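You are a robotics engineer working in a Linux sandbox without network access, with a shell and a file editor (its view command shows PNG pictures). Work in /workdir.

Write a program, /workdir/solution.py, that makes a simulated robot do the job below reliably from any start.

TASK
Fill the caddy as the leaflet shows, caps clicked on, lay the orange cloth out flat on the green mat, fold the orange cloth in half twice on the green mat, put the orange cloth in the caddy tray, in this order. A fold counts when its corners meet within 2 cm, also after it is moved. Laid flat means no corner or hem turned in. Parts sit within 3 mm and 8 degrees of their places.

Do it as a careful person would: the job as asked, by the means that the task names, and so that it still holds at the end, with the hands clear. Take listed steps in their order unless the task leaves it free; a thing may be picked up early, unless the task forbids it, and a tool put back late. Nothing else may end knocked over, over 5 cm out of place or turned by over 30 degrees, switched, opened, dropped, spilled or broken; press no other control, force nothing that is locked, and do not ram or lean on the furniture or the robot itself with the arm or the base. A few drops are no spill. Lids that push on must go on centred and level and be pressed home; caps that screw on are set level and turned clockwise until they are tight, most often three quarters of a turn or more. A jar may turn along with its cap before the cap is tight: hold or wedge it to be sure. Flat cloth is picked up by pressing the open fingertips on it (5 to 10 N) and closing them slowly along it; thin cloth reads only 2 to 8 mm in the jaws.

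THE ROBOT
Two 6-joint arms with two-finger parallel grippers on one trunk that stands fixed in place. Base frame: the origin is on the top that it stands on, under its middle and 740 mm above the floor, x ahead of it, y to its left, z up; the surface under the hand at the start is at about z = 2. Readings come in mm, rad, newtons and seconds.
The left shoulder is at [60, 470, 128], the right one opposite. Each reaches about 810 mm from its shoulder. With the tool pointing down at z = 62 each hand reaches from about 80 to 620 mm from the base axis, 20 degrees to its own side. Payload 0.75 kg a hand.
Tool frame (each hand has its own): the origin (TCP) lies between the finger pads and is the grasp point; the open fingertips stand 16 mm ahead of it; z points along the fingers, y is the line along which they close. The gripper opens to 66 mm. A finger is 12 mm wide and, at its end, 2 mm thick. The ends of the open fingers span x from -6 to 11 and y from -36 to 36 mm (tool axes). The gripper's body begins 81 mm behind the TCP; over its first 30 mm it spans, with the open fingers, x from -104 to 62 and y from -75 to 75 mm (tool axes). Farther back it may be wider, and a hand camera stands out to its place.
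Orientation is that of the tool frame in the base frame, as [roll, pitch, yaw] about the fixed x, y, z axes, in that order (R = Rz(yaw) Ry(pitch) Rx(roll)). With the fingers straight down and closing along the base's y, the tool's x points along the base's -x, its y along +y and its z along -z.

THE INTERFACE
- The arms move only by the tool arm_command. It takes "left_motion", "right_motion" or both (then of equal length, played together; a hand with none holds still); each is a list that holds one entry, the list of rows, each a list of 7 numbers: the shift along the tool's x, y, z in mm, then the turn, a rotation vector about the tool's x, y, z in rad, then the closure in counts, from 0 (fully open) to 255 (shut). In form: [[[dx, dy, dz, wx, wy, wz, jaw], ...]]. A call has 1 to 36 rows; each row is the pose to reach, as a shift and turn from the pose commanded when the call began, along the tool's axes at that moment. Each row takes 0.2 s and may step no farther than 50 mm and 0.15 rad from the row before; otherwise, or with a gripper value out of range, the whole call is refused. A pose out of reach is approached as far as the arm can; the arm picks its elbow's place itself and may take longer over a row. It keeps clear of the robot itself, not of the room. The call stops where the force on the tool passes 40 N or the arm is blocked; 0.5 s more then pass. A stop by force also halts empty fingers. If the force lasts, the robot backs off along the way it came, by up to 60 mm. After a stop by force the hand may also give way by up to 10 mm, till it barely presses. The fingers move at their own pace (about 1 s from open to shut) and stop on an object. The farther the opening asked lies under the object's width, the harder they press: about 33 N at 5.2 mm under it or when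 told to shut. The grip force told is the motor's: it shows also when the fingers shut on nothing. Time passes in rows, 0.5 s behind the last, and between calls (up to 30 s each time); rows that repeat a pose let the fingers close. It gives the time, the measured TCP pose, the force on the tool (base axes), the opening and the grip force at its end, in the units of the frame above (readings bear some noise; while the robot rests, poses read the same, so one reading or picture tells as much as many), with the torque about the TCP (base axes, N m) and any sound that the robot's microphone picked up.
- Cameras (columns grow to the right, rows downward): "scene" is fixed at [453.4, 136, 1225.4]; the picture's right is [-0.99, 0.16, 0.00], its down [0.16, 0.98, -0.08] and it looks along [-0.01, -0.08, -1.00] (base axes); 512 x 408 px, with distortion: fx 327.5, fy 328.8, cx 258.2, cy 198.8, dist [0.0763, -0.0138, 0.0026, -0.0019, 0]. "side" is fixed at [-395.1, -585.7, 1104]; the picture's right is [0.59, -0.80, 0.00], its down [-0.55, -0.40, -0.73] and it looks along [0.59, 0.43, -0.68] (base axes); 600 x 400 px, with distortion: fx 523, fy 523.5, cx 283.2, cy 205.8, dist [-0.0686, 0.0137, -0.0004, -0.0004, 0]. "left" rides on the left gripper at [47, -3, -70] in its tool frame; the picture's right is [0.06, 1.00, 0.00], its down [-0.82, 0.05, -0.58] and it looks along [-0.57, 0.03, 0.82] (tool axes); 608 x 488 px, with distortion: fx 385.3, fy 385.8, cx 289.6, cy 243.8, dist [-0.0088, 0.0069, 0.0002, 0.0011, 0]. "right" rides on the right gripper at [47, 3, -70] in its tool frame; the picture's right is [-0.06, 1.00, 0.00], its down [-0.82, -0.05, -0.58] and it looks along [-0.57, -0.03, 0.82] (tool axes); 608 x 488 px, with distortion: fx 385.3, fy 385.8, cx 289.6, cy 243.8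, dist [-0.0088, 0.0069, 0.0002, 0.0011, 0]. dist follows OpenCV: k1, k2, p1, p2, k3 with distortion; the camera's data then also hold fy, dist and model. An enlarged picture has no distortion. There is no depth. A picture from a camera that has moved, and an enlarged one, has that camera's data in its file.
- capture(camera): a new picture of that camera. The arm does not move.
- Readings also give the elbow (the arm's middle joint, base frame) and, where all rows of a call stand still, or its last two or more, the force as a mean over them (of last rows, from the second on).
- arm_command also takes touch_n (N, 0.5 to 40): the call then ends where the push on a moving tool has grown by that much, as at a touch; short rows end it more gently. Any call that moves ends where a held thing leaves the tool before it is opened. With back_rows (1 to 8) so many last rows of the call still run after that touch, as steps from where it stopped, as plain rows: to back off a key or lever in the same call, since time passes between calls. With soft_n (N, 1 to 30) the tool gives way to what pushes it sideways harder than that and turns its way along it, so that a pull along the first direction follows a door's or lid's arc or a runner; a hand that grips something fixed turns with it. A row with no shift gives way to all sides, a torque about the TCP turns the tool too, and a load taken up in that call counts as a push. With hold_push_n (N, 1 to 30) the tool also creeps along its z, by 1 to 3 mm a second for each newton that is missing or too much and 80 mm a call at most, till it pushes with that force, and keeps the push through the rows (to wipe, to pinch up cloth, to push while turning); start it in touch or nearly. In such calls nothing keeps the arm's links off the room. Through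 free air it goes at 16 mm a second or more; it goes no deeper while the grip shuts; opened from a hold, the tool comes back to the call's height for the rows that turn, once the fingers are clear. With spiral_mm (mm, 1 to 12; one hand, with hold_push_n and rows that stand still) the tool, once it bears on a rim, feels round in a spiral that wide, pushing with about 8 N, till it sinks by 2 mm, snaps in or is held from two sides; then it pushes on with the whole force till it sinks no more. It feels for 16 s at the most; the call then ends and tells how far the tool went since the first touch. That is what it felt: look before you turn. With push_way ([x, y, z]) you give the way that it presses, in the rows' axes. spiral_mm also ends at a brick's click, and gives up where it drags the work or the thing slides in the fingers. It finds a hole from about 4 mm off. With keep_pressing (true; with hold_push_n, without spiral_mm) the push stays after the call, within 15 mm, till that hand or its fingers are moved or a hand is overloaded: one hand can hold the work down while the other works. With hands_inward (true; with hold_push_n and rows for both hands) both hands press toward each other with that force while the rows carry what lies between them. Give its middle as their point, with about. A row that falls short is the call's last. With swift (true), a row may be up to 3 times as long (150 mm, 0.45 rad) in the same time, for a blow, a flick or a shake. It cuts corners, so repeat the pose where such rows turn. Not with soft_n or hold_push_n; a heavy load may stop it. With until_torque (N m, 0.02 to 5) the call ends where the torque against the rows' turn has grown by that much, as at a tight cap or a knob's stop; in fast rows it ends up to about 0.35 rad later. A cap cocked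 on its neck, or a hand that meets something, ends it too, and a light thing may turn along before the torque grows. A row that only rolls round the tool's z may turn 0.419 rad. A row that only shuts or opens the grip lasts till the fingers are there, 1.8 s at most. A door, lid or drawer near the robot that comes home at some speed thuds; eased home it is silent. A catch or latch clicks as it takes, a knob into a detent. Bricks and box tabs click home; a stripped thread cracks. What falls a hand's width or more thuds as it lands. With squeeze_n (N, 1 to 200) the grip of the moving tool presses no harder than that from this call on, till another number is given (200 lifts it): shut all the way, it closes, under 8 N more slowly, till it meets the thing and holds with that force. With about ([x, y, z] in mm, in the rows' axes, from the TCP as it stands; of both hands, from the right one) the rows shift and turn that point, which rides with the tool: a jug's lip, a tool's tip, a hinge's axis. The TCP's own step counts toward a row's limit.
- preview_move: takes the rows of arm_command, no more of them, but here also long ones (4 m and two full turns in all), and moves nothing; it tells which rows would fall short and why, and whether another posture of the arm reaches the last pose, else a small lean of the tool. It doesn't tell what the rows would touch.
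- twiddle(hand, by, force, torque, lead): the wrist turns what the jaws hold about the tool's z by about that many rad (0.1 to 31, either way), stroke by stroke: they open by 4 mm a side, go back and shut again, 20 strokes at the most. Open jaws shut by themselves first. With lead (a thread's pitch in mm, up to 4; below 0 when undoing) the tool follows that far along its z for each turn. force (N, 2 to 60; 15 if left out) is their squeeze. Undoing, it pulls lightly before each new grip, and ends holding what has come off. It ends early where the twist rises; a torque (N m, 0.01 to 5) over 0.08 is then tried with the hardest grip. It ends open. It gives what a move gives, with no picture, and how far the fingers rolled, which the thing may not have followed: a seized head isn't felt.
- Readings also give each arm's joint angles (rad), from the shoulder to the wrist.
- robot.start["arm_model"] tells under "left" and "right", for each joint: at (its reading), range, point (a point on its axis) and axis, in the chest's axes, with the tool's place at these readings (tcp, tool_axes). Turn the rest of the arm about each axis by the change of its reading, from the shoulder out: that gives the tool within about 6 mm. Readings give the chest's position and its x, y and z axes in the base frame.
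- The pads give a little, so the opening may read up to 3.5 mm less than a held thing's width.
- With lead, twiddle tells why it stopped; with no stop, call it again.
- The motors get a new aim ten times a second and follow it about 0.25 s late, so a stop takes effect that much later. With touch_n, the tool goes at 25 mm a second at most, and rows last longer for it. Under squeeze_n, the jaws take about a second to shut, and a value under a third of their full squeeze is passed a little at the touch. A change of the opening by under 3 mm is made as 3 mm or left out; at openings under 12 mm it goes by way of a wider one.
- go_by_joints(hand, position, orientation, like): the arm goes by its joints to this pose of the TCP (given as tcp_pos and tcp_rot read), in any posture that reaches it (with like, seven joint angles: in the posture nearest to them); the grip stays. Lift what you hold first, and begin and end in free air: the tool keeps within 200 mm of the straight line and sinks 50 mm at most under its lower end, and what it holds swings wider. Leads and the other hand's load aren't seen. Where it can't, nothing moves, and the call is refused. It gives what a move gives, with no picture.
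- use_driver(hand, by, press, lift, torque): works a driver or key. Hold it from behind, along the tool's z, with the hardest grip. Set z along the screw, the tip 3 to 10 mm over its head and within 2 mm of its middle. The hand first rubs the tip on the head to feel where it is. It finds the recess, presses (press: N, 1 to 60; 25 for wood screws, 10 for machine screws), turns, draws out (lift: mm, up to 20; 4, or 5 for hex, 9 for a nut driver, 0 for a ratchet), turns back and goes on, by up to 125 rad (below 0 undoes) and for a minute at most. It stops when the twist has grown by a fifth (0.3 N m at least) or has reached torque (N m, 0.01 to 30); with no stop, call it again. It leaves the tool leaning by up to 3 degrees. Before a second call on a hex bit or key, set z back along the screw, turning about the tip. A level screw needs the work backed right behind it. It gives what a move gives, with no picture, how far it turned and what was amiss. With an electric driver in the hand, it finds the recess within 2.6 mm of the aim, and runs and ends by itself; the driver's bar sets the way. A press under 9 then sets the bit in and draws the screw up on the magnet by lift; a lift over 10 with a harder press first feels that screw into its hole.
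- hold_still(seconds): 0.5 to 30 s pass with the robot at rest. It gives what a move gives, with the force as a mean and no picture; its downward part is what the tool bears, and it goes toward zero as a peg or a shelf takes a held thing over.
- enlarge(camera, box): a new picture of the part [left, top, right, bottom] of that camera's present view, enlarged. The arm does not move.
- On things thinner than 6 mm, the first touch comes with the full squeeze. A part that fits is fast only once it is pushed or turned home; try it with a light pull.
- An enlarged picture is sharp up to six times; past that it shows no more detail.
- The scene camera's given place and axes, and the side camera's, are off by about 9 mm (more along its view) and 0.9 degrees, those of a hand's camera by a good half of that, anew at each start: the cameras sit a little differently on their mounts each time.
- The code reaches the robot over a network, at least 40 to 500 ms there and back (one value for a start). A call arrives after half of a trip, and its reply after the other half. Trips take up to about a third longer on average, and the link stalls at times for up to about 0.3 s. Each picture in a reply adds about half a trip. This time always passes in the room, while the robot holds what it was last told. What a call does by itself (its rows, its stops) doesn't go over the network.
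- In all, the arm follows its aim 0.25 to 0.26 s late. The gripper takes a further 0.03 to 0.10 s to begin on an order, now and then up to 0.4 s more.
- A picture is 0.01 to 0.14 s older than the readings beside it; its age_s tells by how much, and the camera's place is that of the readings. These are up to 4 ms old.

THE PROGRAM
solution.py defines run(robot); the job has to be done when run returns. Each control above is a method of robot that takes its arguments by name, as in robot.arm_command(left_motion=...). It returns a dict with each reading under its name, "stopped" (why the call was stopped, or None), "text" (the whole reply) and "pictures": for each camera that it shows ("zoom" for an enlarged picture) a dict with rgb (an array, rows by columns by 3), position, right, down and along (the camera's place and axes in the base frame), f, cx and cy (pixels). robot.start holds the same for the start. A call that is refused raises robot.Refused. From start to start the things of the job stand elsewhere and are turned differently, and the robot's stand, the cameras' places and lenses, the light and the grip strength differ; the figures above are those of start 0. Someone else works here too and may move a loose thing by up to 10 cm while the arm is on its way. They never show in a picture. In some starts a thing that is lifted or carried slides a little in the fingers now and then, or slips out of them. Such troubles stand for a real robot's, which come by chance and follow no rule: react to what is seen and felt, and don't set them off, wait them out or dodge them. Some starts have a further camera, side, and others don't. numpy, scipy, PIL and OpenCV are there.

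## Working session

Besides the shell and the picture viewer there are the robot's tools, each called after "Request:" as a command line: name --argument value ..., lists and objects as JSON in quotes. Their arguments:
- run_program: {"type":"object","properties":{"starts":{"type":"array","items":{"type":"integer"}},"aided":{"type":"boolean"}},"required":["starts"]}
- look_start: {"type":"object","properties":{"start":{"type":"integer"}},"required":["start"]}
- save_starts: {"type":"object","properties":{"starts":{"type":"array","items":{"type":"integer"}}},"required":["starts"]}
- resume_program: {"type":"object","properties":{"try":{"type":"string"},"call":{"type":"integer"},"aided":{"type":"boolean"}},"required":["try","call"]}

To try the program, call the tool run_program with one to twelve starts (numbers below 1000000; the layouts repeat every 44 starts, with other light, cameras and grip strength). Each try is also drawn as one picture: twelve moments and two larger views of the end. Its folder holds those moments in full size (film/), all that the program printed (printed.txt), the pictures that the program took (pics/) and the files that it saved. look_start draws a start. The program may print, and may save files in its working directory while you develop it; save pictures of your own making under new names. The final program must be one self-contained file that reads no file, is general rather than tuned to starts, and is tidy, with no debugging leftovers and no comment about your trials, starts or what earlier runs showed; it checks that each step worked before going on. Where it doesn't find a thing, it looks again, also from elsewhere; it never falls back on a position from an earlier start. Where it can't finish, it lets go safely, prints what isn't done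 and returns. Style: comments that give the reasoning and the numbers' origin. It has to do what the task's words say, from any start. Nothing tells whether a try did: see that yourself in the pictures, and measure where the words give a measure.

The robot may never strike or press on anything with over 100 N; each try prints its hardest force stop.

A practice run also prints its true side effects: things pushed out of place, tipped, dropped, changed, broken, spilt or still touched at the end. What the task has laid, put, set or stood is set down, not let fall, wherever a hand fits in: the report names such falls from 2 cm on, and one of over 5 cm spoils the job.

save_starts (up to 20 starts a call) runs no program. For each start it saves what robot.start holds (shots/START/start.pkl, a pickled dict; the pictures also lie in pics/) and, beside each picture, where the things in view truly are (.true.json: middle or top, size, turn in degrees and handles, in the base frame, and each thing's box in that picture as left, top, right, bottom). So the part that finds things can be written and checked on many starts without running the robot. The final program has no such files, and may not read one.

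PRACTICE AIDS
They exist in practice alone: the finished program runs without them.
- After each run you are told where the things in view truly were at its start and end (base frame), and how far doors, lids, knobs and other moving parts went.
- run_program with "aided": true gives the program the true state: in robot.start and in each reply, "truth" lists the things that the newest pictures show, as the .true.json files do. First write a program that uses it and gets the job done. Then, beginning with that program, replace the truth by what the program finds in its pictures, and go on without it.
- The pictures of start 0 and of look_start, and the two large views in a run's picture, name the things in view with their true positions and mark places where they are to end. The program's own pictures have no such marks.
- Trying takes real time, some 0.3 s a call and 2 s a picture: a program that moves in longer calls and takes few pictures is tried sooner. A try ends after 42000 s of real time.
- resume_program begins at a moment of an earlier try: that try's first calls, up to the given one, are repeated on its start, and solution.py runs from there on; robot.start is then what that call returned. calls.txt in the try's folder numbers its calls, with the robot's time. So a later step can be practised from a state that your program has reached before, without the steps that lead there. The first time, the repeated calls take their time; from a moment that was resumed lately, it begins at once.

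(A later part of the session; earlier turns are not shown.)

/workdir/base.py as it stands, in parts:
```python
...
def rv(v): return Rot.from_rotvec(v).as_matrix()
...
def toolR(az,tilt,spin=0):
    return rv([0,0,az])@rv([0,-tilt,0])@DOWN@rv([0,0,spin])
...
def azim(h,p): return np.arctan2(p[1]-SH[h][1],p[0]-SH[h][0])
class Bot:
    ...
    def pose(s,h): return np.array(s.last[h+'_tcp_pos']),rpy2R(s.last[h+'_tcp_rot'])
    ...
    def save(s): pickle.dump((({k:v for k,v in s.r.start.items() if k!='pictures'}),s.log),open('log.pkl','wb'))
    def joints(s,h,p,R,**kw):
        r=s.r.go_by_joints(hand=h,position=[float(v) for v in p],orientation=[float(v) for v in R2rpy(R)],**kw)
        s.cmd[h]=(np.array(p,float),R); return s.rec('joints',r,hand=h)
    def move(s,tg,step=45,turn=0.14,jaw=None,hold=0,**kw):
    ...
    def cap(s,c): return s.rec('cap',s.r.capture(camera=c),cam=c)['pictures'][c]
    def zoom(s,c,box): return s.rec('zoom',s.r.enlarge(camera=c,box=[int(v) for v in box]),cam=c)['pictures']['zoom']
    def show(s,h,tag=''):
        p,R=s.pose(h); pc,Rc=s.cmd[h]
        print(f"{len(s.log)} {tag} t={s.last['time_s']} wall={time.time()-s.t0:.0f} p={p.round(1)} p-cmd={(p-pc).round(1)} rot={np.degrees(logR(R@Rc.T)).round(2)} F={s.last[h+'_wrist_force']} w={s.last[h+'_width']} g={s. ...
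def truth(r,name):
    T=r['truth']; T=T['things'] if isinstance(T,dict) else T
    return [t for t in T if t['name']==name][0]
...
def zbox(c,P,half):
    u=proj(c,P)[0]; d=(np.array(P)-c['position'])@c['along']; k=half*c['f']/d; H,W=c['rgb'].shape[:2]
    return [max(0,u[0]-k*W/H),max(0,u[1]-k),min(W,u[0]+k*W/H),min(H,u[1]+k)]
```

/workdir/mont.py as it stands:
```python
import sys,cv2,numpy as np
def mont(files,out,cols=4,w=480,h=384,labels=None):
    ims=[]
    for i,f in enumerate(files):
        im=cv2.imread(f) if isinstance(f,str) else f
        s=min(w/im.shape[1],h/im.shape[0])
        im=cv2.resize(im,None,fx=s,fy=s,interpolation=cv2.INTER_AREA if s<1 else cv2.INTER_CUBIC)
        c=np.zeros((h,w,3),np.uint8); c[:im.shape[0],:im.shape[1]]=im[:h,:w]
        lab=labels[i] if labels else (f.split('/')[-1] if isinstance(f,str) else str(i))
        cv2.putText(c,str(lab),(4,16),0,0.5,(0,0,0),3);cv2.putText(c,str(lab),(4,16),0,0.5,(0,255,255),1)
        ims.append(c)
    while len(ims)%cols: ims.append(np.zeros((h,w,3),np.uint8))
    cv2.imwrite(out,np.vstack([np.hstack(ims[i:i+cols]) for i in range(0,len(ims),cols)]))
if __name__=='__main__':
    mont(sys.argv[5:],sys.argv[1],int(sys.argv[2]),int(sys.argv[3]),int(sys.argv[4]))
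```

View /workdir/v/a.png

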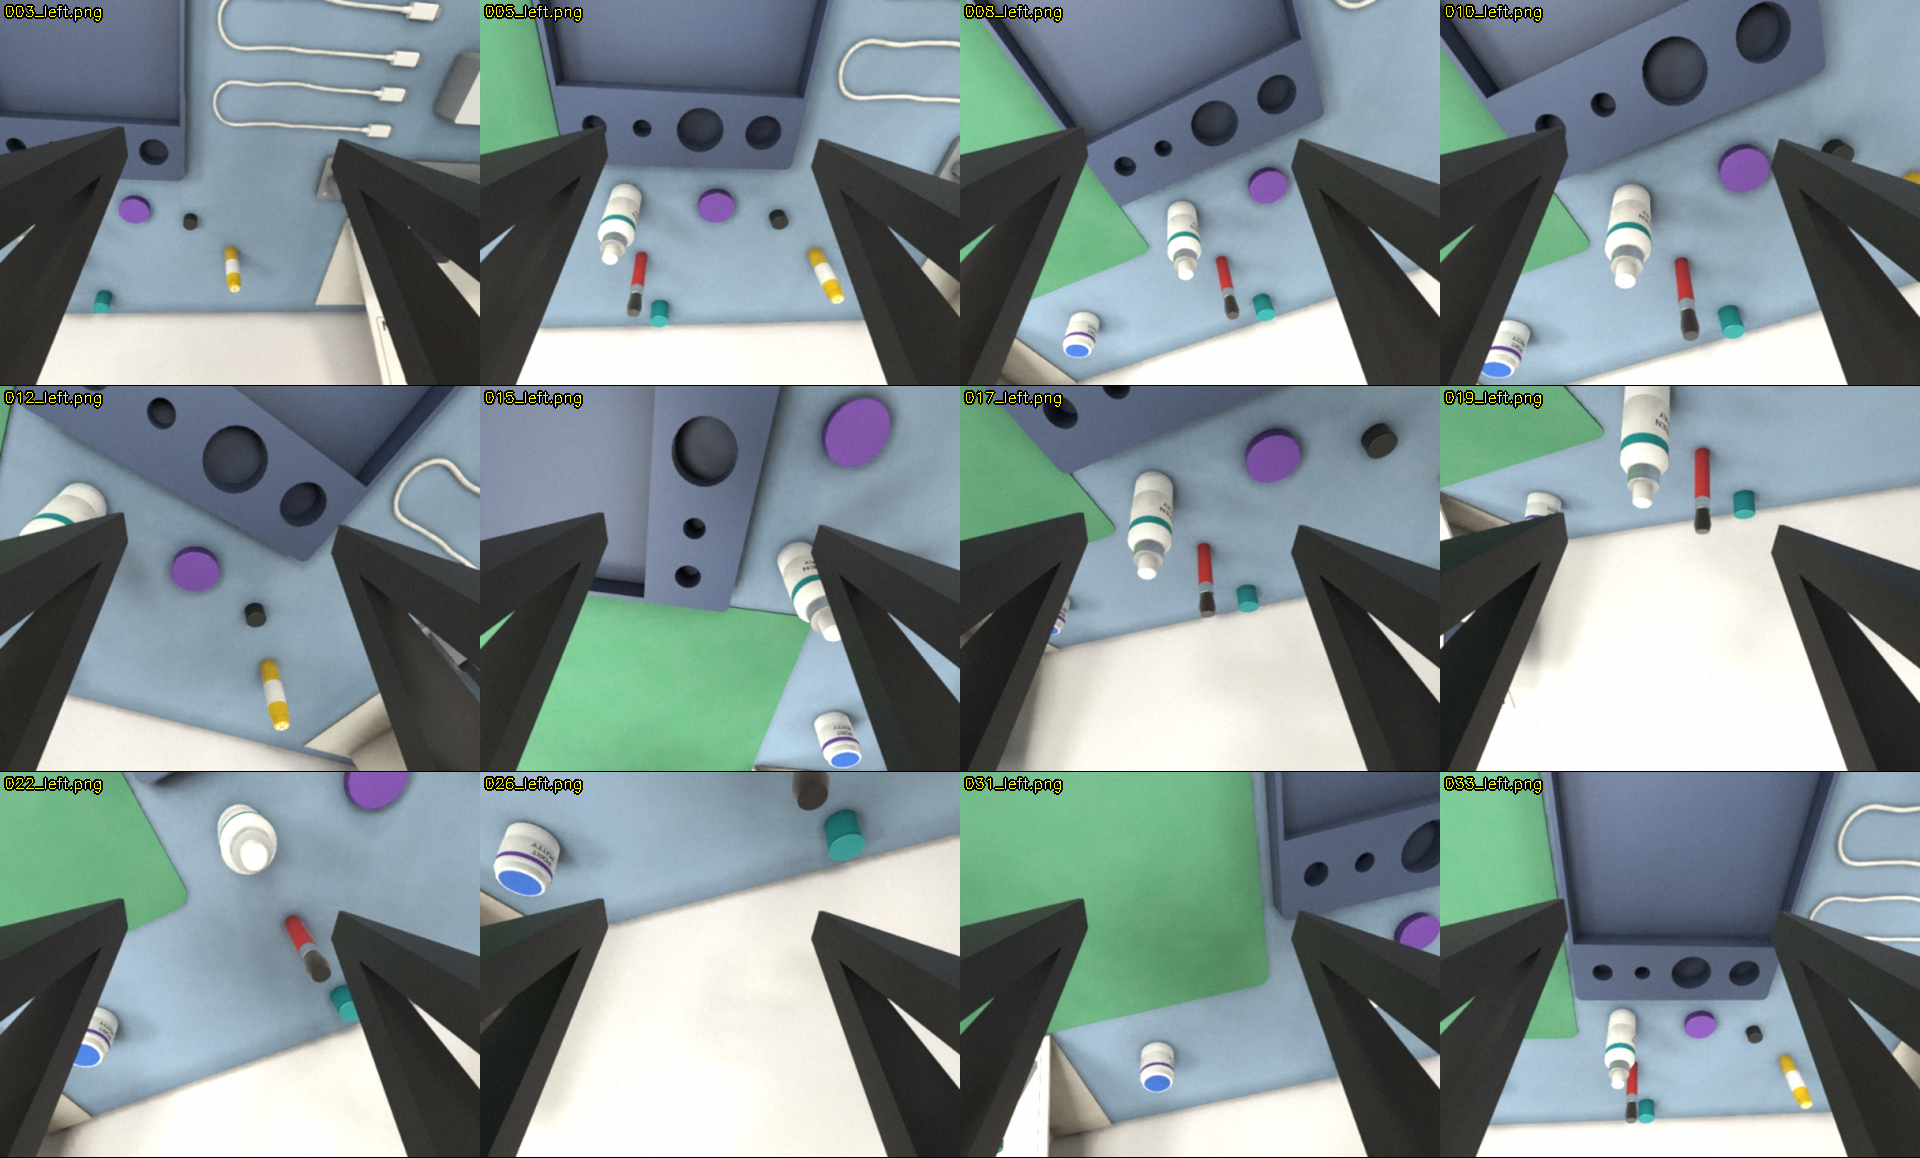

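```bash
cd /workdir; cat >> base.py <<'E'
import builtins
def print(*a):
    with open('out.txt','a') as f: builtins.print(*a,file=f)
def corners(b,cam='scene'):
    T=b.last['truth']; c=[t for t in T if t['name']=='orange cloth'][0]
    print('   cloth',c['own_corners'],c['lies_open'],c['top_z']); return np.array(c['own_corners'])
def resync(b,h,sag=(0,0,-8)):
    p,R=b.pose(h); b.cmd[h]=(p-np.array(sag),b.cmd[h][1])
E
cat > e2.py <<'E'
def run(robot):
    b=Bot(robot); h='right'
    try:
        c=np.array(truth(robot.start,'orange cloth')['centre']); my=truth(robot.start,'green mat')['top'][1]
        R=toolR(azim(h,c),0)
        b.joints(h,np.array([c[0]-60,c[1],230]),R); b.show(h); b.cap(h)
        b.move({h:(np.array([c[0],c[1],110]),R)}); b.show(h); b.cap(h)
        b.move({h:(np.array([c[0],c[1],5]),R)},step=5,touch_n=8); b.show(h,'touch'); print(b.last['text'][:300]); b.cap(h); resync(b,h,(0,0,0))
        b.move({h:b.cmd[h]},jaw={h:255},hold=3); b.show(h,'shut'); b.cap(h); corners(b)
        b.move({h:(np.array([c[0],c[1],330]),R)}); b.show(h,'lift'); corners(b)
        P=np.array([330,my,360.]); R=toolR(azim(h,P),0.5)
        b.joints(h,P,R); b.show(h,'mid'); C=corners(b)
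        b.joints('left',np.array([215,my+230,200.]),toolR(azim('left',P),1.0)); b.show('left'); C=corners(b)
        b.cap('left'); b.cap(h); s=b.cap('scene'); b.zoom('scene',zbox(s,P-[0,0,150],220)); s=b.cap('side'); b.zoom('side',zbox(s,P-[0,0,150],220))
        for k in (1,-1):
            b.move({h:(P,rv([0,0,k*0.8])@R)}); b.show(h,'turn'); corners(b); b.cap('left')
    finally: b.save()
E
cat base.py e2.py > solution.py
```

```text
(no output)
```

Request:
run_program --starts '[0,3]' --aided true

```text
start 0: the program ran to its end; ended at 27 s after 21 calls; force stops 0; side effects: ck cloth is still touched; picture: runs/006_start0/film.png
truly, at the start (base frame, mm): screen spray middle [521.0, 206.0, 45.0], turned 75.0 degrees; putty pot middle [591.0, 72.0, 22.0], turned -143.0 degrees; red dust brush middle [535.0, 291.0, 39.0], turned -65.0 degrees; yellow swab tube middle [617.0, 315.0, 35.0], turned 80.0 degrees; teal spray cap middle [651.0, 364.0, 13.0], turned 139.0 degrees; purple pot cap middle [592.0, 159.0, 5.0], turned -45.0 degrees; black tube cap middle [646.0, 234.0, 7.0], turned 14.0 degrees; orange cloth middle [360.0, -372.0, 21.0], its own corners [[334.0, -402.0, 1.0], [409.0, -458.0, 1.0], [375.0, -459.0, 14.0], [321.0, -250.0, 1.0]], 24% lying open; green mat top [374.0, -40.0, 2.0], turned -90.0 degrees; caddy tray top [306.0, 280.0, 4.0], turned -90.0 degrees; test charger middle [345.0, 795.0, 19.0], turned -90.0 degrees; yellow mended phone middle [467.0, 755.0, 77.0], turned -90.0 degrees; green mended phone middle [467.0, 675.0, 77.0], turned -90.0 degrees; blue mended phone middle [467.0, 835.0, 77.0], turned -90.0 degrees; charging lead plug middle [282.0, 602.0, 4.0], turned 0.0 degrees; charging lead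 plug middle [324.0, 602.0, 4.0], turned 0.0 degrees
truly, at the end (base frame, mm): screen spray middle [521.0, 206.0, 45.0], turned 75.0 degrees; putty pot middle [591.0, 72.0, 22.0], turned -143.0 degrees; red dust brush middle [535.0, 291.0, 39.0], turned -65.0 degrees; yellow swab tube middle [617.0, 315.0, 35.0], turned 80.0 degrees; teal spray cap middle [651.0, 364.0, 13.0], turned 139.0 degrees; purple pot cap middle [592.0, 159.0, 5.0], turned -45.0 degrees; black tube cap middle [646.0, 234.0, 7.0], turned 14.0 degrees; orange cloth middle [347.0, -40.0, 316.0], its own corners [[351.0, -13.0, 257.0], [411.0, -64.0, 276.0], [346.0, -82.0, 274.0], [328.0, 42.0, 267.0]], 14% lying open; green mat top [374.0, -40.0, 2.0], turned -90.0 degrees; caddy tray top [306.0, 280.0, 4.0], turned -90.0 degrees; care caddy middle [337.0, 280.0, 12.0], turned -90.0 degrees; white charging lead middle [225.0, 494.0, 2.0]; white charging lead middle [303.0, 494.0, 2.0]; white charging lead middle [381.0, 494.0, 2.0]

start 3: the program ran to its end; ended at 32 s after 21 calls; force stops 0; side effects: ck cloth is still touched; picture: runs/006_start3/film.png
truly, at the start (base frame, mm): screen spray middle [657.0, 239.0, 45.0], turned -93.0 degrees; putty pot middle [585.0, 358.0, 22.0], turned 84.0 degrees; red dust brush middle [504.0, 371.0, 39.0], turned -60.0 degrees; yellow swab tube middle [523.0, 313.0, 35.0], turned -42.0 degrees; teal spray cap middle [686.0, 397.0, 13.0], turned -120.0 degrees; purple pot cap middle [633.0, 92.0, 5.0], turned -174.0 degrees; black tube cap middle [713.0, 249.0, 7.0], turned 69.0 degrees; orange cloth middle [344.0, -389.0, 18.0], its own corners [[312.0, -400.0, 1.0], [357.0, -495.0, 4.0], [304.0, -448.0, 12.0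], [396.0, -293.0, 1.0]], 24% lying open; green mat top [374.0, -40.0, 2.0], turned -90.0 degrees; caddy tray top [306.0, 280.0, 4.0], turned -90.0 degrees; test charger middle [345.0, 795.0, 19.0], turned -90.0 degrees; yellow mended phone middle [467.0, 755.0, 77.0], turned -90.0 degrees; blue mended phone middle [467.0, 835.0, 77.0], turned -90.0 degrees; green mended phone middle [467.0, 675.0, 77.0], turned -90.0 degrees; charging lead plug middle [282.0, 602.0, 4.0], turned 0.0 degrees; charging lead plug middle [324.0, 602.0, 4.0], turned 0.0 degrees
truly, at the end (base frame, mm): screen spray middle [657.0, 239.0, 45.0], turned -93.0 degrees; putty pot middle [585.0, 358.0, 22.0], turned 84.0 degrees; red dust brush middle [504.0, 371.0, 39.0], turned -60.0 degrees; yellow swab tube middle [523.0, 313.0, 35.0], turned -42.0 degrees; teal spray cap middle [686.0, 397.0, 13.0], turned -120.0 degrees; purple pot cap middle [633.0, 92.0, 5.0], turned -174.0 degrees; black tube cap middle [713.0, 249.0, 7.0], turned 69.0 degrees; orange cloth middle [335.0, -26.0, 301.0], its own corners [[284.0, -21.0, 191.0], [369.0, -56.0, 237.0], [300.0, -66.0, 294.0], [385.0, 15.0, 215.0]], 13% lying open; green mat top [374.0, -40.0, 2.0], turned -90.0 degrees; caddy tray top [306.0, 280.0, 4.0], turned -90.0 degrees; care caddy middle [337.0, 280.0, 12.0], turned -90.0 degrees; white charging lead middle [225.0, 494.0, 2.0]; white charging lead middle [303.0, 494.0, 2.0]; white charging lead middle [381.0, 494.0, 2.0]
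```

```bash
cd /workdir; cat runs/006_start*/out.txt; python3 mont.py v/a.png 4 480 386 $(ls runs/006_start0/pics/*.png | grep -v /000_)
```

```text
1  t=2.0 wall=5 p=[ 300.2 -370.7  225.4] p-cmd=[ 0.2  1.3 -4.6] rot=[-0.38  1.08 -0.07] F=[5.1, 3.0, 2.8] w=65.9 g=0.0 stop=None
3  t=3.5 wall=10 p=[ 357.  -371.1  109.5] p-cmd=[-3.   0.9 -0.5] rot=[-0.21  0.35 -0.18] F=[-0.1, 0.8, 2.1] w=65.9 g=0.1 stop=None
5 touch t=8.5 wall=52 p=[ 359.7 -370.6   21.3] p-cmd=[-0.3  1.4 16.3] rot=[-0.12  0.08 -0.07] F=[-1.2, -0.2, 3.9] w=65.9 g=0.0 stop=stopped in row 20 (right hand): the force on the tool changed by as much as was asked; the commanded pose now lies on the row's line, as far along as the tool got
time_s: 8.5
left_tcp_pos: [298.4, 743.6, 205.7]
left_tcp_rot: [-3.124, -0.019, -3.138]
left_wrist_force: [-0.9, -0.6, -0.7]
left_torque: [0.0, -0.09, -0.03]
left_width: 65.9
left_finger_force: 0.0
left_joint angles: [-0.852, 0.031, 0.0, 1.609, -0.003, 1.529, -0.85]
left_elbow: [105.0, 521.9, 425.9]

7 shut t=12.1 wall=111 p=[ 360.  -370.7   21.5] p-cmd=[ 0.3 -0.1  0.2] rot=[-0.2  -0.06 -0.07] F=[1.9, 0.4, 1.3] w=3.8 g=33.2 stop=None
   cloth [[332.0, -398.0, 1.0], [400.0, -447.0, 1.0], [362.0, -432.0, 38.0], [321.0, -267.0, 1.0]] 0.21 45.0
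9 lift t=14.4 wall=158 p=[ 356.9 -371.1  327.6] p-cmd=[-3.1  0.9 -2.4] rot=[-0.12  0.08 -0.07] F=[-5.2, -0.7, -4.9] w=3.8 g=33.5 stop=None
   cloth [[326.0, -352.0, 243.0], [401.0, -394.0, 236.0], [347.0, -417.0, 265.0], [334.0, -284.0, 251.0]] 0.15 351.0
10 mid t=16.0 wall=190 p=[330.5 -40.8 348.8] p-cmd=[  0.5  -0.8 -11.2] rot=[-1.45  1.13 -0.16] F=[-5.3, -7.6, -6.0] w=3.8 g=33.0 stop=None
   cloth [[319.0, -17.0, 258.0], [399.0, -8.0, 276.0], [362.0, -62.0, 274.0], [262.0, 17.0, 276.0]] 0.14 372.0
11  t=19.0 wall=247 p=[215.8 191.1 194.7] p-cmd=[ 0.8  1.1 -5.3] rot=[1.12 0.47 0.48] F=[1.6, -3.4, 2.0] w=65.9 g=0.0 stop=None
   cloth [[318.0, -15.0, 260.0], [398.0, -6.0, 276.0], [361.0, -60.0, 274.0], [262.0, 18.0, 277.0]] 0.14 373.0
18 turn t=23.0 wall=330 p=[330.4 -37.3 350.4] p-cmd=[ 0.4  2.7 -9.6] rot=[-1.25  0.77  0.13] F=[-0.2, 1.5, 1.5] w=3.7 g=33.4 stop=None
   cloth [[295.0, -32.0, 267.0], [343.0, 32.0, 286.0], [358.0, -31.0, 279.0], [238.0, -61.0, 284.0]] 0.13 381.0
20 turn t=26.4 wall=389 p=[331.4 -38.7 350.3] p-cmd=[ 1.4  1.3 -9.7] rot=[-1.2   0.61  0.5 ] F=[-1.4, -2.2, -0.6] w=3.5 g=32.5 stop=None
   cloth [[350.0, -13.0, 257.0], [411.0, -64.0, 276.0], [345.0, -82.0, 274.0], [328.0, 41.0, 267.0]] 0.14 372.0
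1  t=2.0 wall=5 p=[ 283.9 -387.5  226.3] p-cmd=[-0.1  1.5 -3.7] rot=[-0.22  0.89 -0.24] F=[2.9, 2.5, 3.1] w=65.9 g=0.1 stop=None
3  t=3.9 wall=11 p=[ 342.  -388.4  110.4] p-cmd=[-2.   0.6  0.4] rot=[-0.08  0.4  -0.24] F=[0.1, 0.4, 2.6] w=65.9 g=0.0 stop=None
5 touch t=9.1 wall=45 p=[ 343.  -387.5   20.2] p-cmd=[-1.   1.5 15.2] rot=[ 0.12 -0.09  0.04] F=[-0.4, 0.1, 2.6] w=65.9 g=0.1 stop=stopped in row 20 (right hand): the force on the tool changed by as much as was asked; the commanded pose now lies on the row's line, as far along as the tool got
time_s: 9.1
left_tcp_pos: [291.6, 750.8, 263.2]
left_tcp_rot: [-3.122, -0.019, -3.136]
left_wrist_force: [0.3, -0.3, -0.1]
left_torque: [0.02, -0.05, -0.02]
left_width: 65.9
left_finger_force: 0.0
left_joint angles: [-0.88, 0.042, 0.0, 1.403, -0.003, 1.724, -0.876]
left_elbow: [106.1, 525.1, 425.1]

7 shut t=15.9 wall=124 p=[ 342.6 -387.5   20.4] p-cmd=[-0.4  0.   0.2] rot=[ 0.06  0.14 -0.01] F=[-1.0, -0.6, 0.4] w=4.2 g=5.9 stop=None
   cloth [[311.0, -403.0, 0.0], [375.0, -477.0, 1.0], [302.0, -446.0, 17.0], [409.0, -316.0, 3.0]] 0.2 44.0
9 lift t=18.5 wall=156 p=[ 341.2 -390.3  327. ] p-cmd=[-2.8 -1.3 -3. ] rot=[ 0.12  0.33 -0.13] F=[-5.0, 0.2, -2.7] w=3.8 g=4.2 stop=None
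   cloth [[291.0, -383.0, 183.0], [340.0, -440.0, 212.0], [297.0, -437.0, 293.0], [367.0, -354.0, 171.0]] 0.13 350.0
10 mid t=20.3 wall=178 p=[328.9 -40.2 349. ] p-cmd=[ -1.1  -0.2 -11. ] rot=[-1.55  1.19 -0.22] F=[-4.9, -7.2, -5.9] w=3.8 g=4.5 stop=None
   cloth [[286.0, -53.0, 186.0], [375.0, -24.0, 229.0], [338.0, -79.0, 292.0], [341.0, 43.0, 206.0]] 0.13 379.0
11  t=23.5 wall=216 p=[215.8 191.2 195.3] p-cmd=[ 0.8  1.2 -4.7] rot=[1.17 0.49 0.07] F=[3.4, -3.8, 1.8] w=65.9 g=0.1 stop=None
   cloth [[292.0, -58.0, 186.0], [375.0, -23.0, 229.0], [339.0, -79.0, 293.0], [339.0, 42.0, 207.0]] 0.13 380.0
18 turn t=28.0 wall=267 p=[331.2 -37.8 349.5] p-cmd=[  1.2   2.2 -10.5] rot=[-1.7   1.25 -0.56] F=[-5.3, -5.7, -3.7] w=3.8 g=4.3 stop=None
   cloth [[321.0, -77.0, 180.0], [359.0, 4.0, 220.0], [369.0, -56.0, 286.0], [286.0, 25.0, 196.0]] 0.13 370.0
20 turn t=31.6 wall=319 p=[331.3 -38.  348.3] p-cmd=[  1.3   2.  -11.7] rot=[-1.62  1.04  0.75] F=[-3.1, -8.2, -5.4] w=3.8 g=4.2 stop=None
   cloth [[284.0, -20.0, 187.0], [368.0, -55.0, 233.0], [300.0, -66.0, 291.0], [387.0, 14.0, 211.0]] 0.13 383.0
```

View /workdir/v/a.png

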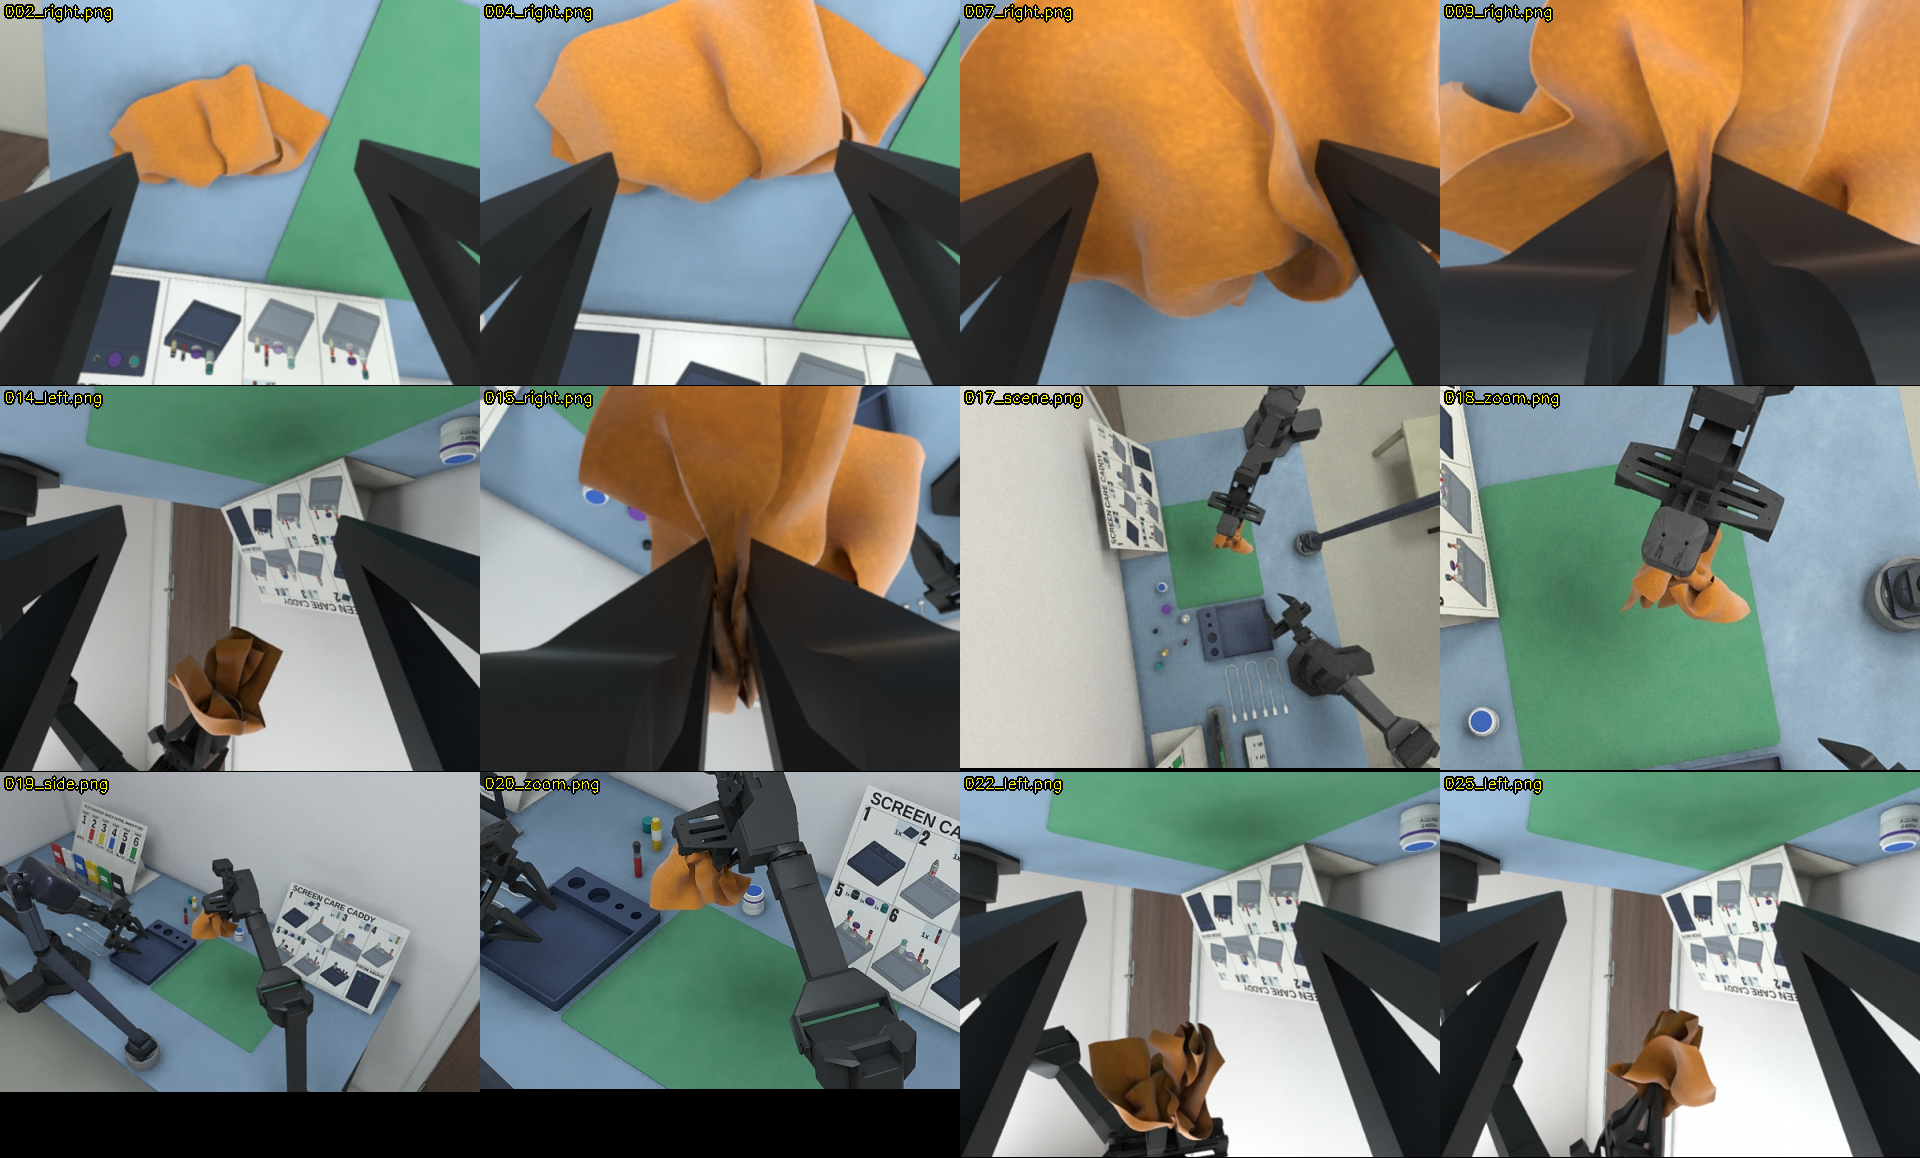

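```bash
cd /workdir
which gcc cc clang g++ tcc; python3 -c "import numba" ; pip list 2>/dev/null | head -40 | tr '\n' ' '; python3 - <<'E'
import json,pickle,cv2,numpy as np,sys
sys.path.insert(0,'/workdir')
from mont import mont
from base import proj
ims=[];L=[]
for s in range(44):
    st=pickle.load(open(f'/workdir/shots/{s}/start.pkl','rb'))
    best=None
    for cam in ['scene','side']:
        T=json.load(open(f'/workdir/shots/{s}/pics/000_{cam}.true.json'))['things']
        t=[t for t in T if 'cloth' in t['name']][0]
        if 'box' not in t: continue
        x0,y0,x1,y1=t['box']; im=st['pictures'][cam]['rgb']; cx,cy=(x0+x1)//2,(y0+y1)//2; r=int(max(x1-x0,y1-y0)*.6)
        im=cv2.copyMakeBorder(im,200,200,200,200,0)[cy-r+200:cy+r+200,cx-r+200:cx+r+200]
        n=((im[...,0].astype(int)-im[...,2])>60).sum()
        if best is None or n>best[0]: best=(n,im[...,::-1].copy())
    ims.append(best[1]);L.append(s)
    c=np.array(t['own_corners']); c[:,:2]-=t['centre'][:2]
    if s<44 and s%3==0: sys.stdout.write(f"{s} {c.astype(int).tolist()}\n")
mont(ims,'/workdir/v/a.png',9,200,200,L)
E
```

```text
0 [[-26, -30, 1], [49, -86, 1], [15, -87, 14], [-39, 122, 1]]
3 [[-32, -11, 1], [13, -106, 4], [-40, -59, 12], [52, 96, 1]]
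6 [[-20, -22, 1], [54, -75, 11], [6, -70, 15], [8, 67, 19]]
9 [[-25, -44, 1], [51, -99, 1], [-8, -77, 20], [-26, 89, 1]]
12 [[-24, -28, 1], [68, -90, 1], [2, -72, 33], [-27, 121, 17]]
15 [[-40, -10, 3], [23, -106, 1], [-16, -69, 29], [-54, 89, 1]]
18 [[-16, -18, 1], [71, -65, 1], [3, -66, 8], [25, 74, 3]]
21 [[-26, -41, 1], [50, -100, 1], [-16, -72, 20], [-1, 60, 1]]
24 [[-26, -27, 1], [48, -80, 1], [-8, -77, 32], [38, 79, 9]]
27 [[-33, -14, 1], [20, -88, 1], [-29, -66, 7], [58, 65, 2]]
30 [[-14, -30, 1], [76, -63, 1], [-1, -68, 23], [-9, 108, 9]]
33 [[-30, -41, 1], [56, -89, 1], [-11, -70, 32], [10, 47, 1]]
36 [[-36, -16, 1], [44, -91, 1], [-15, -79, 21], [14, 66, 1]]
39 [[-25, -31, 1], [37, -98, 1], [-14, -82, 19], [32, 98, 16]]
42 [[-29, -14, 1], [41, -90, 14], [-5, -69, 23], [15, 87, 7]]which: no gcc in (/usr/local/sbin:/usr/local/bin:/usr/sbin:/usr/bin:/sbin:/bin)
which: no cc in (/usr/local/sbin:/usr/local/bin:/usr/sbin:/usr/bin:/sbin:/bin)
which: no clang in (/usr/local/sbin:/usr/local/bin:/usr/sbin:/usr/bin:/sbin:/bin)
which: no g++ in (/usr/local/sbin:/usr/local/bin:/usr/sbin:/usr/bin:/sbin:/bin)
which: no tcc in (/usr/local/sbin:/usr/local/bin:/usr/sbin:/usr/bin:/sbin:/bin)
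Traceback (most recent call last):
  File "<string>", line 1, in <module>
    import numba
ModuleNotFoundError: No module named 'numba'
```

View /workdir/v/a.png

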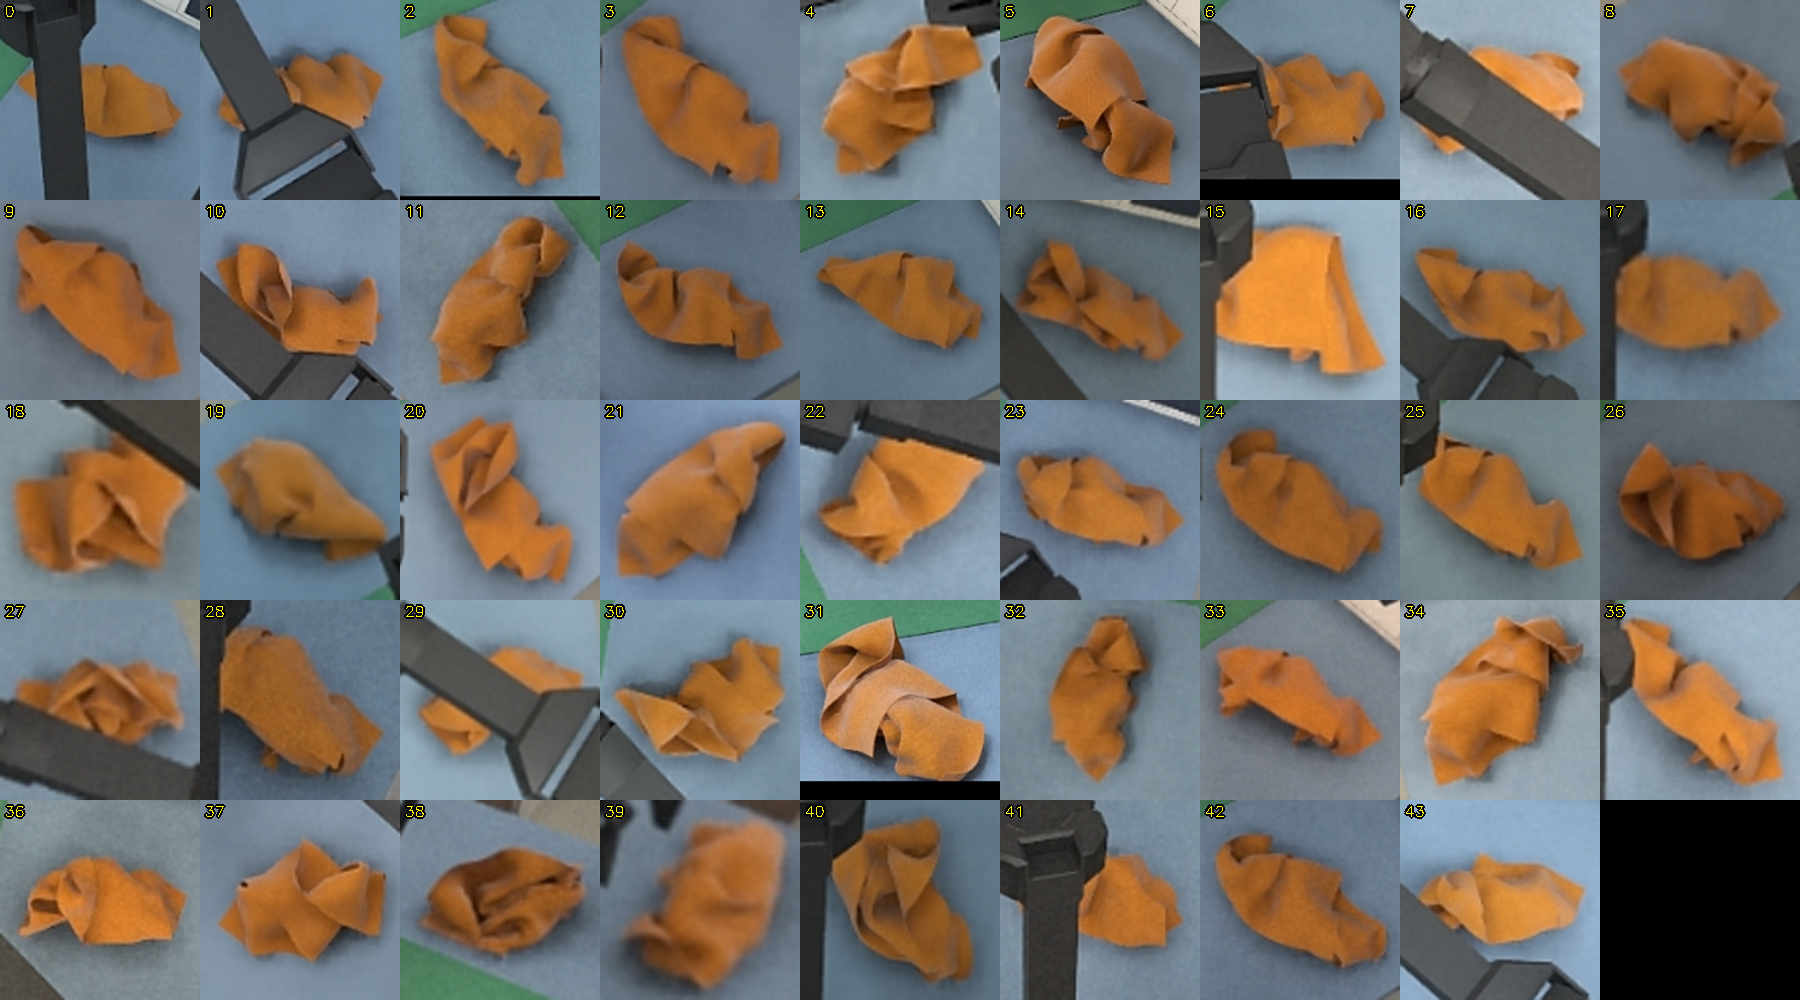

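```bash
cd /workdir
cat > fit0.py <<'E'
import numpy as np, cv2, json, pickle, glob, sys
from scipy.spatial.transform import Rotation as Rot
from scipy.ndimage import map_coordinates
from scipy.optimize import least_squares
def rv(v): return Rot.from_rotvec(v).as_matrix()
def logR(R): return Rot.from_matrix(R).as_rotvec()
class Cam:
    def __init__(s,d):
        s.p=np.array(d['position'],float); R=np.array([d['right'],d['down'],d['along']],float).T
        u,_,vt=np.linalg.svd(R); s.R=u@vt
        s.f=np.array([d['f'],d.get('fy',d['f'])]); s.c=np.array([d['cx'],d['cy']]); s.dist=np.array(d.get('dist',[0]*5),float); s.rgb=d.get('rgb')
    def moved(s,x):
        import copy; c=copy.copy(s); c.p=s.p+x[:3]; c.R=rv(x[3:6])@s.R; return c
    def proj(s,P):
        Q=(np.atleast_2d(P)-s.p)@s.R; z=np.maximum(Q[:,2],1e-3); x=np.clip(Q[:,0]/z,-2,2); y=np.clip(Q[:,1]/z,-2,2)
        k1,k2,p1,p2,k3=s.dist; r2=x*x+y*y; g=1+k1*r2+k2*r2*r2+k3*r2**3
        return np.c_[x*g+2*p1*x*y+p2*(r2+2*x*x),y*g+p1*(r2+2*y*y)+2*p2*x*y]*s.f+s.c
    def rays(s,u):
        K=np.array([[s.f[0],0,s.c[0]],[0,s.f[1],s.c[1]],[0,0,1]])
        n=cv2.undistortPoints(np.array(u,float).reshape(-1,1,2),K,s.dist).reshape(-1,2)
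        return np.c_[n,np.ones(len(n))]@s.R.T
    def plane(s,u,z):
        r=s.rays(u); return s.p+r*((z-s.p[2])/r[:,2])[:,None]
def load(f):
    d=json.load(open(f[:-4]+'.json')); d['rgb']=cv2.imread(f)[...,::-1].copy(); return Cam(d)
def seg(a,b,out,step=6):
    a=np.array(a,float);b=np.array(b,float);n=max(2,int(np.linalg.norm(b-a)/step)); P=a+(b-a)*((np.arange(n)+.5)/n)[:,None]
    return P,np.tile((b-a)/np.linalg.norm(b-a),(n,1)),np.tile(np.array(out,float),(n,1))
def circ(c,r,n=32):
    t=np.arange(n)*2*np.pi/n; o=np.c_[np.cos(t),np.sin(t),0*t]
    return np.array(c)+r*o,np.c_[-np.sin(t),np.cos(t),0*t],o
W0=np.array([[436,69,17],[436,17,21],[436,-34,9],[436,-71,11.]])
def model(my,campos,W=W0,wall=770,ex=(468,402,100,96)):
    cy=my+320; E=[]
    for w in W: E.append((*circ([w[0],cy+w[1],24],w[2]),0))
    X1,XT,Y,YT=ex
    E.append((*seg([X1,cy-Y+8,24 if campos[0]<X1 else 0],[X1,cy+Y-8,24 if campos[0]<X1 else 0],[1,0,0]),0))
    z=24 if campos[1]<cy+Y else 0; E.append((*seg([215,cy+Y,z],[460,cy+Y,z],[0,1,0]),0))
    if campos[0]<XT: E.append((*seg([XT,cy-90,24],[XT,cy+90,24],[1,0,0]),0))
    E.append((*seg([547,my-20,2],[547,my+198,2],[1,0,0]),1))
    E.append((*seg([480,my+208,2],[537,my+208,2],[0,1,0]),1))
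    E.append((*seg([201,my-198,2],[201,my+198,2],[-1,0,0]),1))
    E.append((*seg([wall,my+60,0],[wall,my+540,0],[1,0,0],12),0))
    return [np.concatenate([e[i] for e in E]) for i in range(3)]+[np.concatenate([[e[3]]*len(e[0]) for e in E])]
def feats(rgb):
    f=cv2.GaussianBlur(rgb.astype(np.float32),(0,0),1.0); L=np.log(f+8)
    dark=((f.max(2)<62)&(f[...,2]-f[...,0]<12)).astype(np.uint8); dark=cv2.morphologyEx(dark,cv2.MORPH_OPEN,np.ones((7,7)))
    n,l=cv2.connectedComponents(dark); keep=np.setdiff1d(np.r_[l[-1],l[:,0],l[:,-1]],[0]); m=cv2.dilate(np.isin(l,keep).astype(np.uint8),np.ones((11,11)))
    return [L.mean(2),-2*(L[...,1]-L[...,2])],m
def search(cam,F,m,M,rng):
    P,T,O,K=M; u=cam.proj(P); t=cam.proj(P+T*.5)-u; n=np.c_[-t[:,1],t[:,0]]; n/=np.linalg.norm(n,axis=1)[:,None]+1e-9
    n*=np.sign(((cam.proj(P+O*.5)-u)*n).sum(1))[:,None]
    s=np.arange(-rng-1,rng+1.01,.5); S=u[:,None]+s[None,:,None]*n[:,None]; H,W=m.shape
    ok=(u[:,0]>3)&(u[:,0]<W-4)&(u[:,1]>3)&(u[:,1]<H-4)&((P-cam.p)@cam.R[:,2]>20)
    pr=np.where(K[:,None]==0,*[map_coordinates(f,[S[...,1],S[...,0]],order=1,mode='nearest') for f in F])
    mm=map_coordinates(m,[S[...,1],S[...,0]],order=0,mode='nearest')
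    g=(pr[:,2:]-pr[:,:-2])*(mm[:,1:-1]==0); s=s[1:-1]
    j=np.argmax(np.sqrt(np.maximum(g,0))*(1-.5*(s/rng)**2),1).clip(1,len(s)-2); i=np.arange(len(j))
    a,b,c=g[i,j-1],g[i,j],g[i,j+1]; d=s[j]+.5*np.clip(.5*(a-c)/np.minimum(a-2*b+c,-1e-6),-1,1)
    ok&=(b>.015)&(mm[:,len(s)//2]==0)&(np.abs(d)<rng-.5)
    return ok,u+d[:,None]*n,n
def coarse(cam,F,m,M):
    G=[[cv2.GaussianBlur(cv2.Sobel(f,5,*d)*(m==0),(0,0),2.5) for d in((1,0),(0,1))] for f in F]
    P,T,O,K=M; best=(-1,None); H,W=m.shape
    for roll in np.radians([-4,-2,0,2,4]):
      c=cam.moved(np.r_[0,0,0,cam.R[:,2]*roll]); u=c.proj(P); n=c.proj(P+O)-u; n/=np.linalg.norm(n,axis=1)[:,None]+1e-9
      for ax in np.radians(np.arange(-8,8.1,.5)):
        for ay in np.radians(np.arange(-6,6.1,.5)):
            w=cam.R@[ax,ay,roll]; u=cam.moved(np.r_[0,0,0,w]).proj(P).round().astype(int); ok=(u[:,0]>0)&(u[:,0]<W)&(u[:,1]>0)&(u[:,1]<H); sc=0
            for k in(0,1):
                o=ok&(K==k); v=G[k][0][u[o,1],u[o,0]]*n[o,0]+G[k][1][u[o,1],u[o,0]]*n[o,1]; sc+=np.clip(v,-.15,.15).sum()
            if sc>best[0]: best=(sc,w)
    return np.r_[0,0,0,best[1]]
def fit(cam,my,x=None,**kw):
    F,m=feats(cam.rgb); M=model(my,cam.p,**kw)
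    if x is None: x=coarse(cam,F,m,M); R=(14,10,7,5,3,2.5)
    else: R=(3,2.5)
    for rng in R:
        ok,u,n=search(cam.moved(x),F,m,M,rng)
        f=lambda x:np.r_[((cam.moved(x).proj(M[0][ok])-u[ok])*n[ok]).sum(1),x[:3]/15]
        r=least_squares(f,x,loss='soft_l1',f_scale=rng/6,x_scale=[1,1,1,.005,.005,.005]); x=r.x
    return x,ok,u,n,M,r
def draw(cam,M,ok):
    im=cam.rgb[...,::-1].copy()
    for u,o in zip(cam.proj(M[0]),ok): cv2.circle(im,tuple((u*8).astype(int).tolist()),8,(0,255,0) if o else (0,0,255),-1,cv2.LINE_AA,3)
    return im
if __name__=='__main__':
    from mont import mont
    fs=sorted(glob.glob('runs/005_start7/pics/0*_left.png'))[1:]; ims=[];D=[]
    for i in [0,1,2,3,4,5,12,13]:
        c=load(fs[i]); x,ok,u,n,M,r=fit(c,-40); print(i,x[:3].round(1),np.degrees(x[3:]).round(2),ok.sum(),np.median(abs(r.fun)).round(2)); D.append([c,x])
    g=np.r_[W0.ravel(),770,468,402]
    for it in range(4):
        kw=lambda g:dict(W=g[:12].reshape(4,3),wall=g[12],ex=(g[13],g[14],100,96))
        O=[]
        for d in D: x,ok,u,n,M,r=fit(d[0],-40,None if it<2 else d[1],**kw(g)); d[1]=x; O.append((ok,u,n))
        def f(z):
            return np.concatenate([((d[0].moved(z[15+6*i:21+6*i]).proj(model(-40,d[0].p,**kw(z[:15]))[0][ok])-u[ok])*n[ok]).sum(1) for i,(d,(ok,u,n)) in enumerate(zip(D,O))]+[(z[13:15]-[468,402])*3])
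        r=least_squares(f,np.concatenate([g]+[d[1] for d in D]),loss='soft_l1',f_scale=.5,x_scale='jac',max_nfev=15); g=r.x[:15]
        for i,d in enumerate(D): d[1]=r.x[15+6*i:21+6*i]
        print(g.round(2),np.median(abs(r.fun)))
    for d,o in zip(D,O): print(d[1][:3].round(1),np.degrees(d[1][3:]).round(2)); ims.append(draw(d[0].moved(d[1]),model(-40,d[0].p,**kw(g)),o[0]))
    mont(ims,'v/a.png',4,480,386)
E
time python3 fit0.py
```

```text
0 [-8.9  3.7  6.4] [ 3.31 -0.74  1.4 ] 101 0.23
1 [-5.4 -0.3  3.1] [ 3.42 -1.66  0.94] 133 0.27
2 [-8.5  0.6 -5.5] [ 3.09 -2.98  0.24] 140 0.61
3 [-5.4 -2.3 -1.5] [ 3.2  -2.4   0.29] 98 0.55
4 [-1.1 -2.2  4.8] [ 3.39 -1.04  0.78] 90 0.34
5 [28.1 11.   9.4] [ 0.77  6.86 -0.73] 99 0.31
12 [-15.   12.2  -2.9] [ 1.39 -3.77 -1.74] 107 0.77
13 [-5.1  2.6  1.9] [ 3.03 -2.01  0.34] 171 0.36
[434.18  68.9   16.43 433.74  14.81  20.04 433.51 -34.78   7.53 433.61
 -72.95   9.47 747.19 467.95 401.34] 0.23579682167322372
[430.37  70.54  15.84 430.21  15.18  19.85 430.14 -34.23   7.41 430.06
 -73.27   9.38 746.87 465.92 398.06] 0.17646360199055378Traceback (most recent call last):
  File "/workdir/fit0.py", line 99, in <module>
    r=least_squares(f,np.concatenate([g]+[d[1] for d in D]),loss='soft_l1',f_scale=.5,x_scale='jac',max_nfev=15); g=r.x[:15]
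    return func(*args, **kwargs)
    result = trf(vector_fun.fun, vector_fun.jac, x0, f0, J0, lb, ub, ftol, xtol,
                 gtol, max_nfev, x_scale, loss_function, tr_solver,
                 tr_options.copy(), verbose, callback=callback_wrapped)
    return trf_no_bounds(
        fun, jac, x0, f0, J0, ftol, xtol, gtol, max_nfev, x_scale,
        loss_function, tr_solver, tr_options, verbose, callback=callback)
    f_new = fun(x_new)
    self._update_fun()
    ~~~~~~~~~~~~~~~~^^
    self.f = self.fun_wrapped(xp_copy(self.x))
             ~~~~~~~~~~~~~~~~^^^^^^^^^^^^^^^^^
    return np.atleast_1d(self.fun(x))
                         ~~~~~~~~^^^
    return self.f(x, *self.args, **self.kwargs)
           ~~~~~~^^^^^^^^^^^^^^^^^^^^^^^^^^^^^^
  File "/workdir/fit0.py", line 98, in f
    return np.concatenate([((d[0].moved(z[15+6*i:21+6*i]).proj(model(-40,d[0].p,**kw(z[:15]))[0][ok])-u[ok])*n[ok]).sum(1) for i,(d,(ok,u,n)) in enumerate(zip(D,O))]+[(z[13:15]-[468,402])*3])
                                                               ~~~~~~~~~~~~~~~~~~~~~~~~~~~~~~~~~^^^^
IndexError: boolean index did not match indexed array along axis 0; size of axis is 349 but size of corresponding boolean axis is 379

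real	0m27.433s
user	0m28.604s
sys	0m0.313s
```

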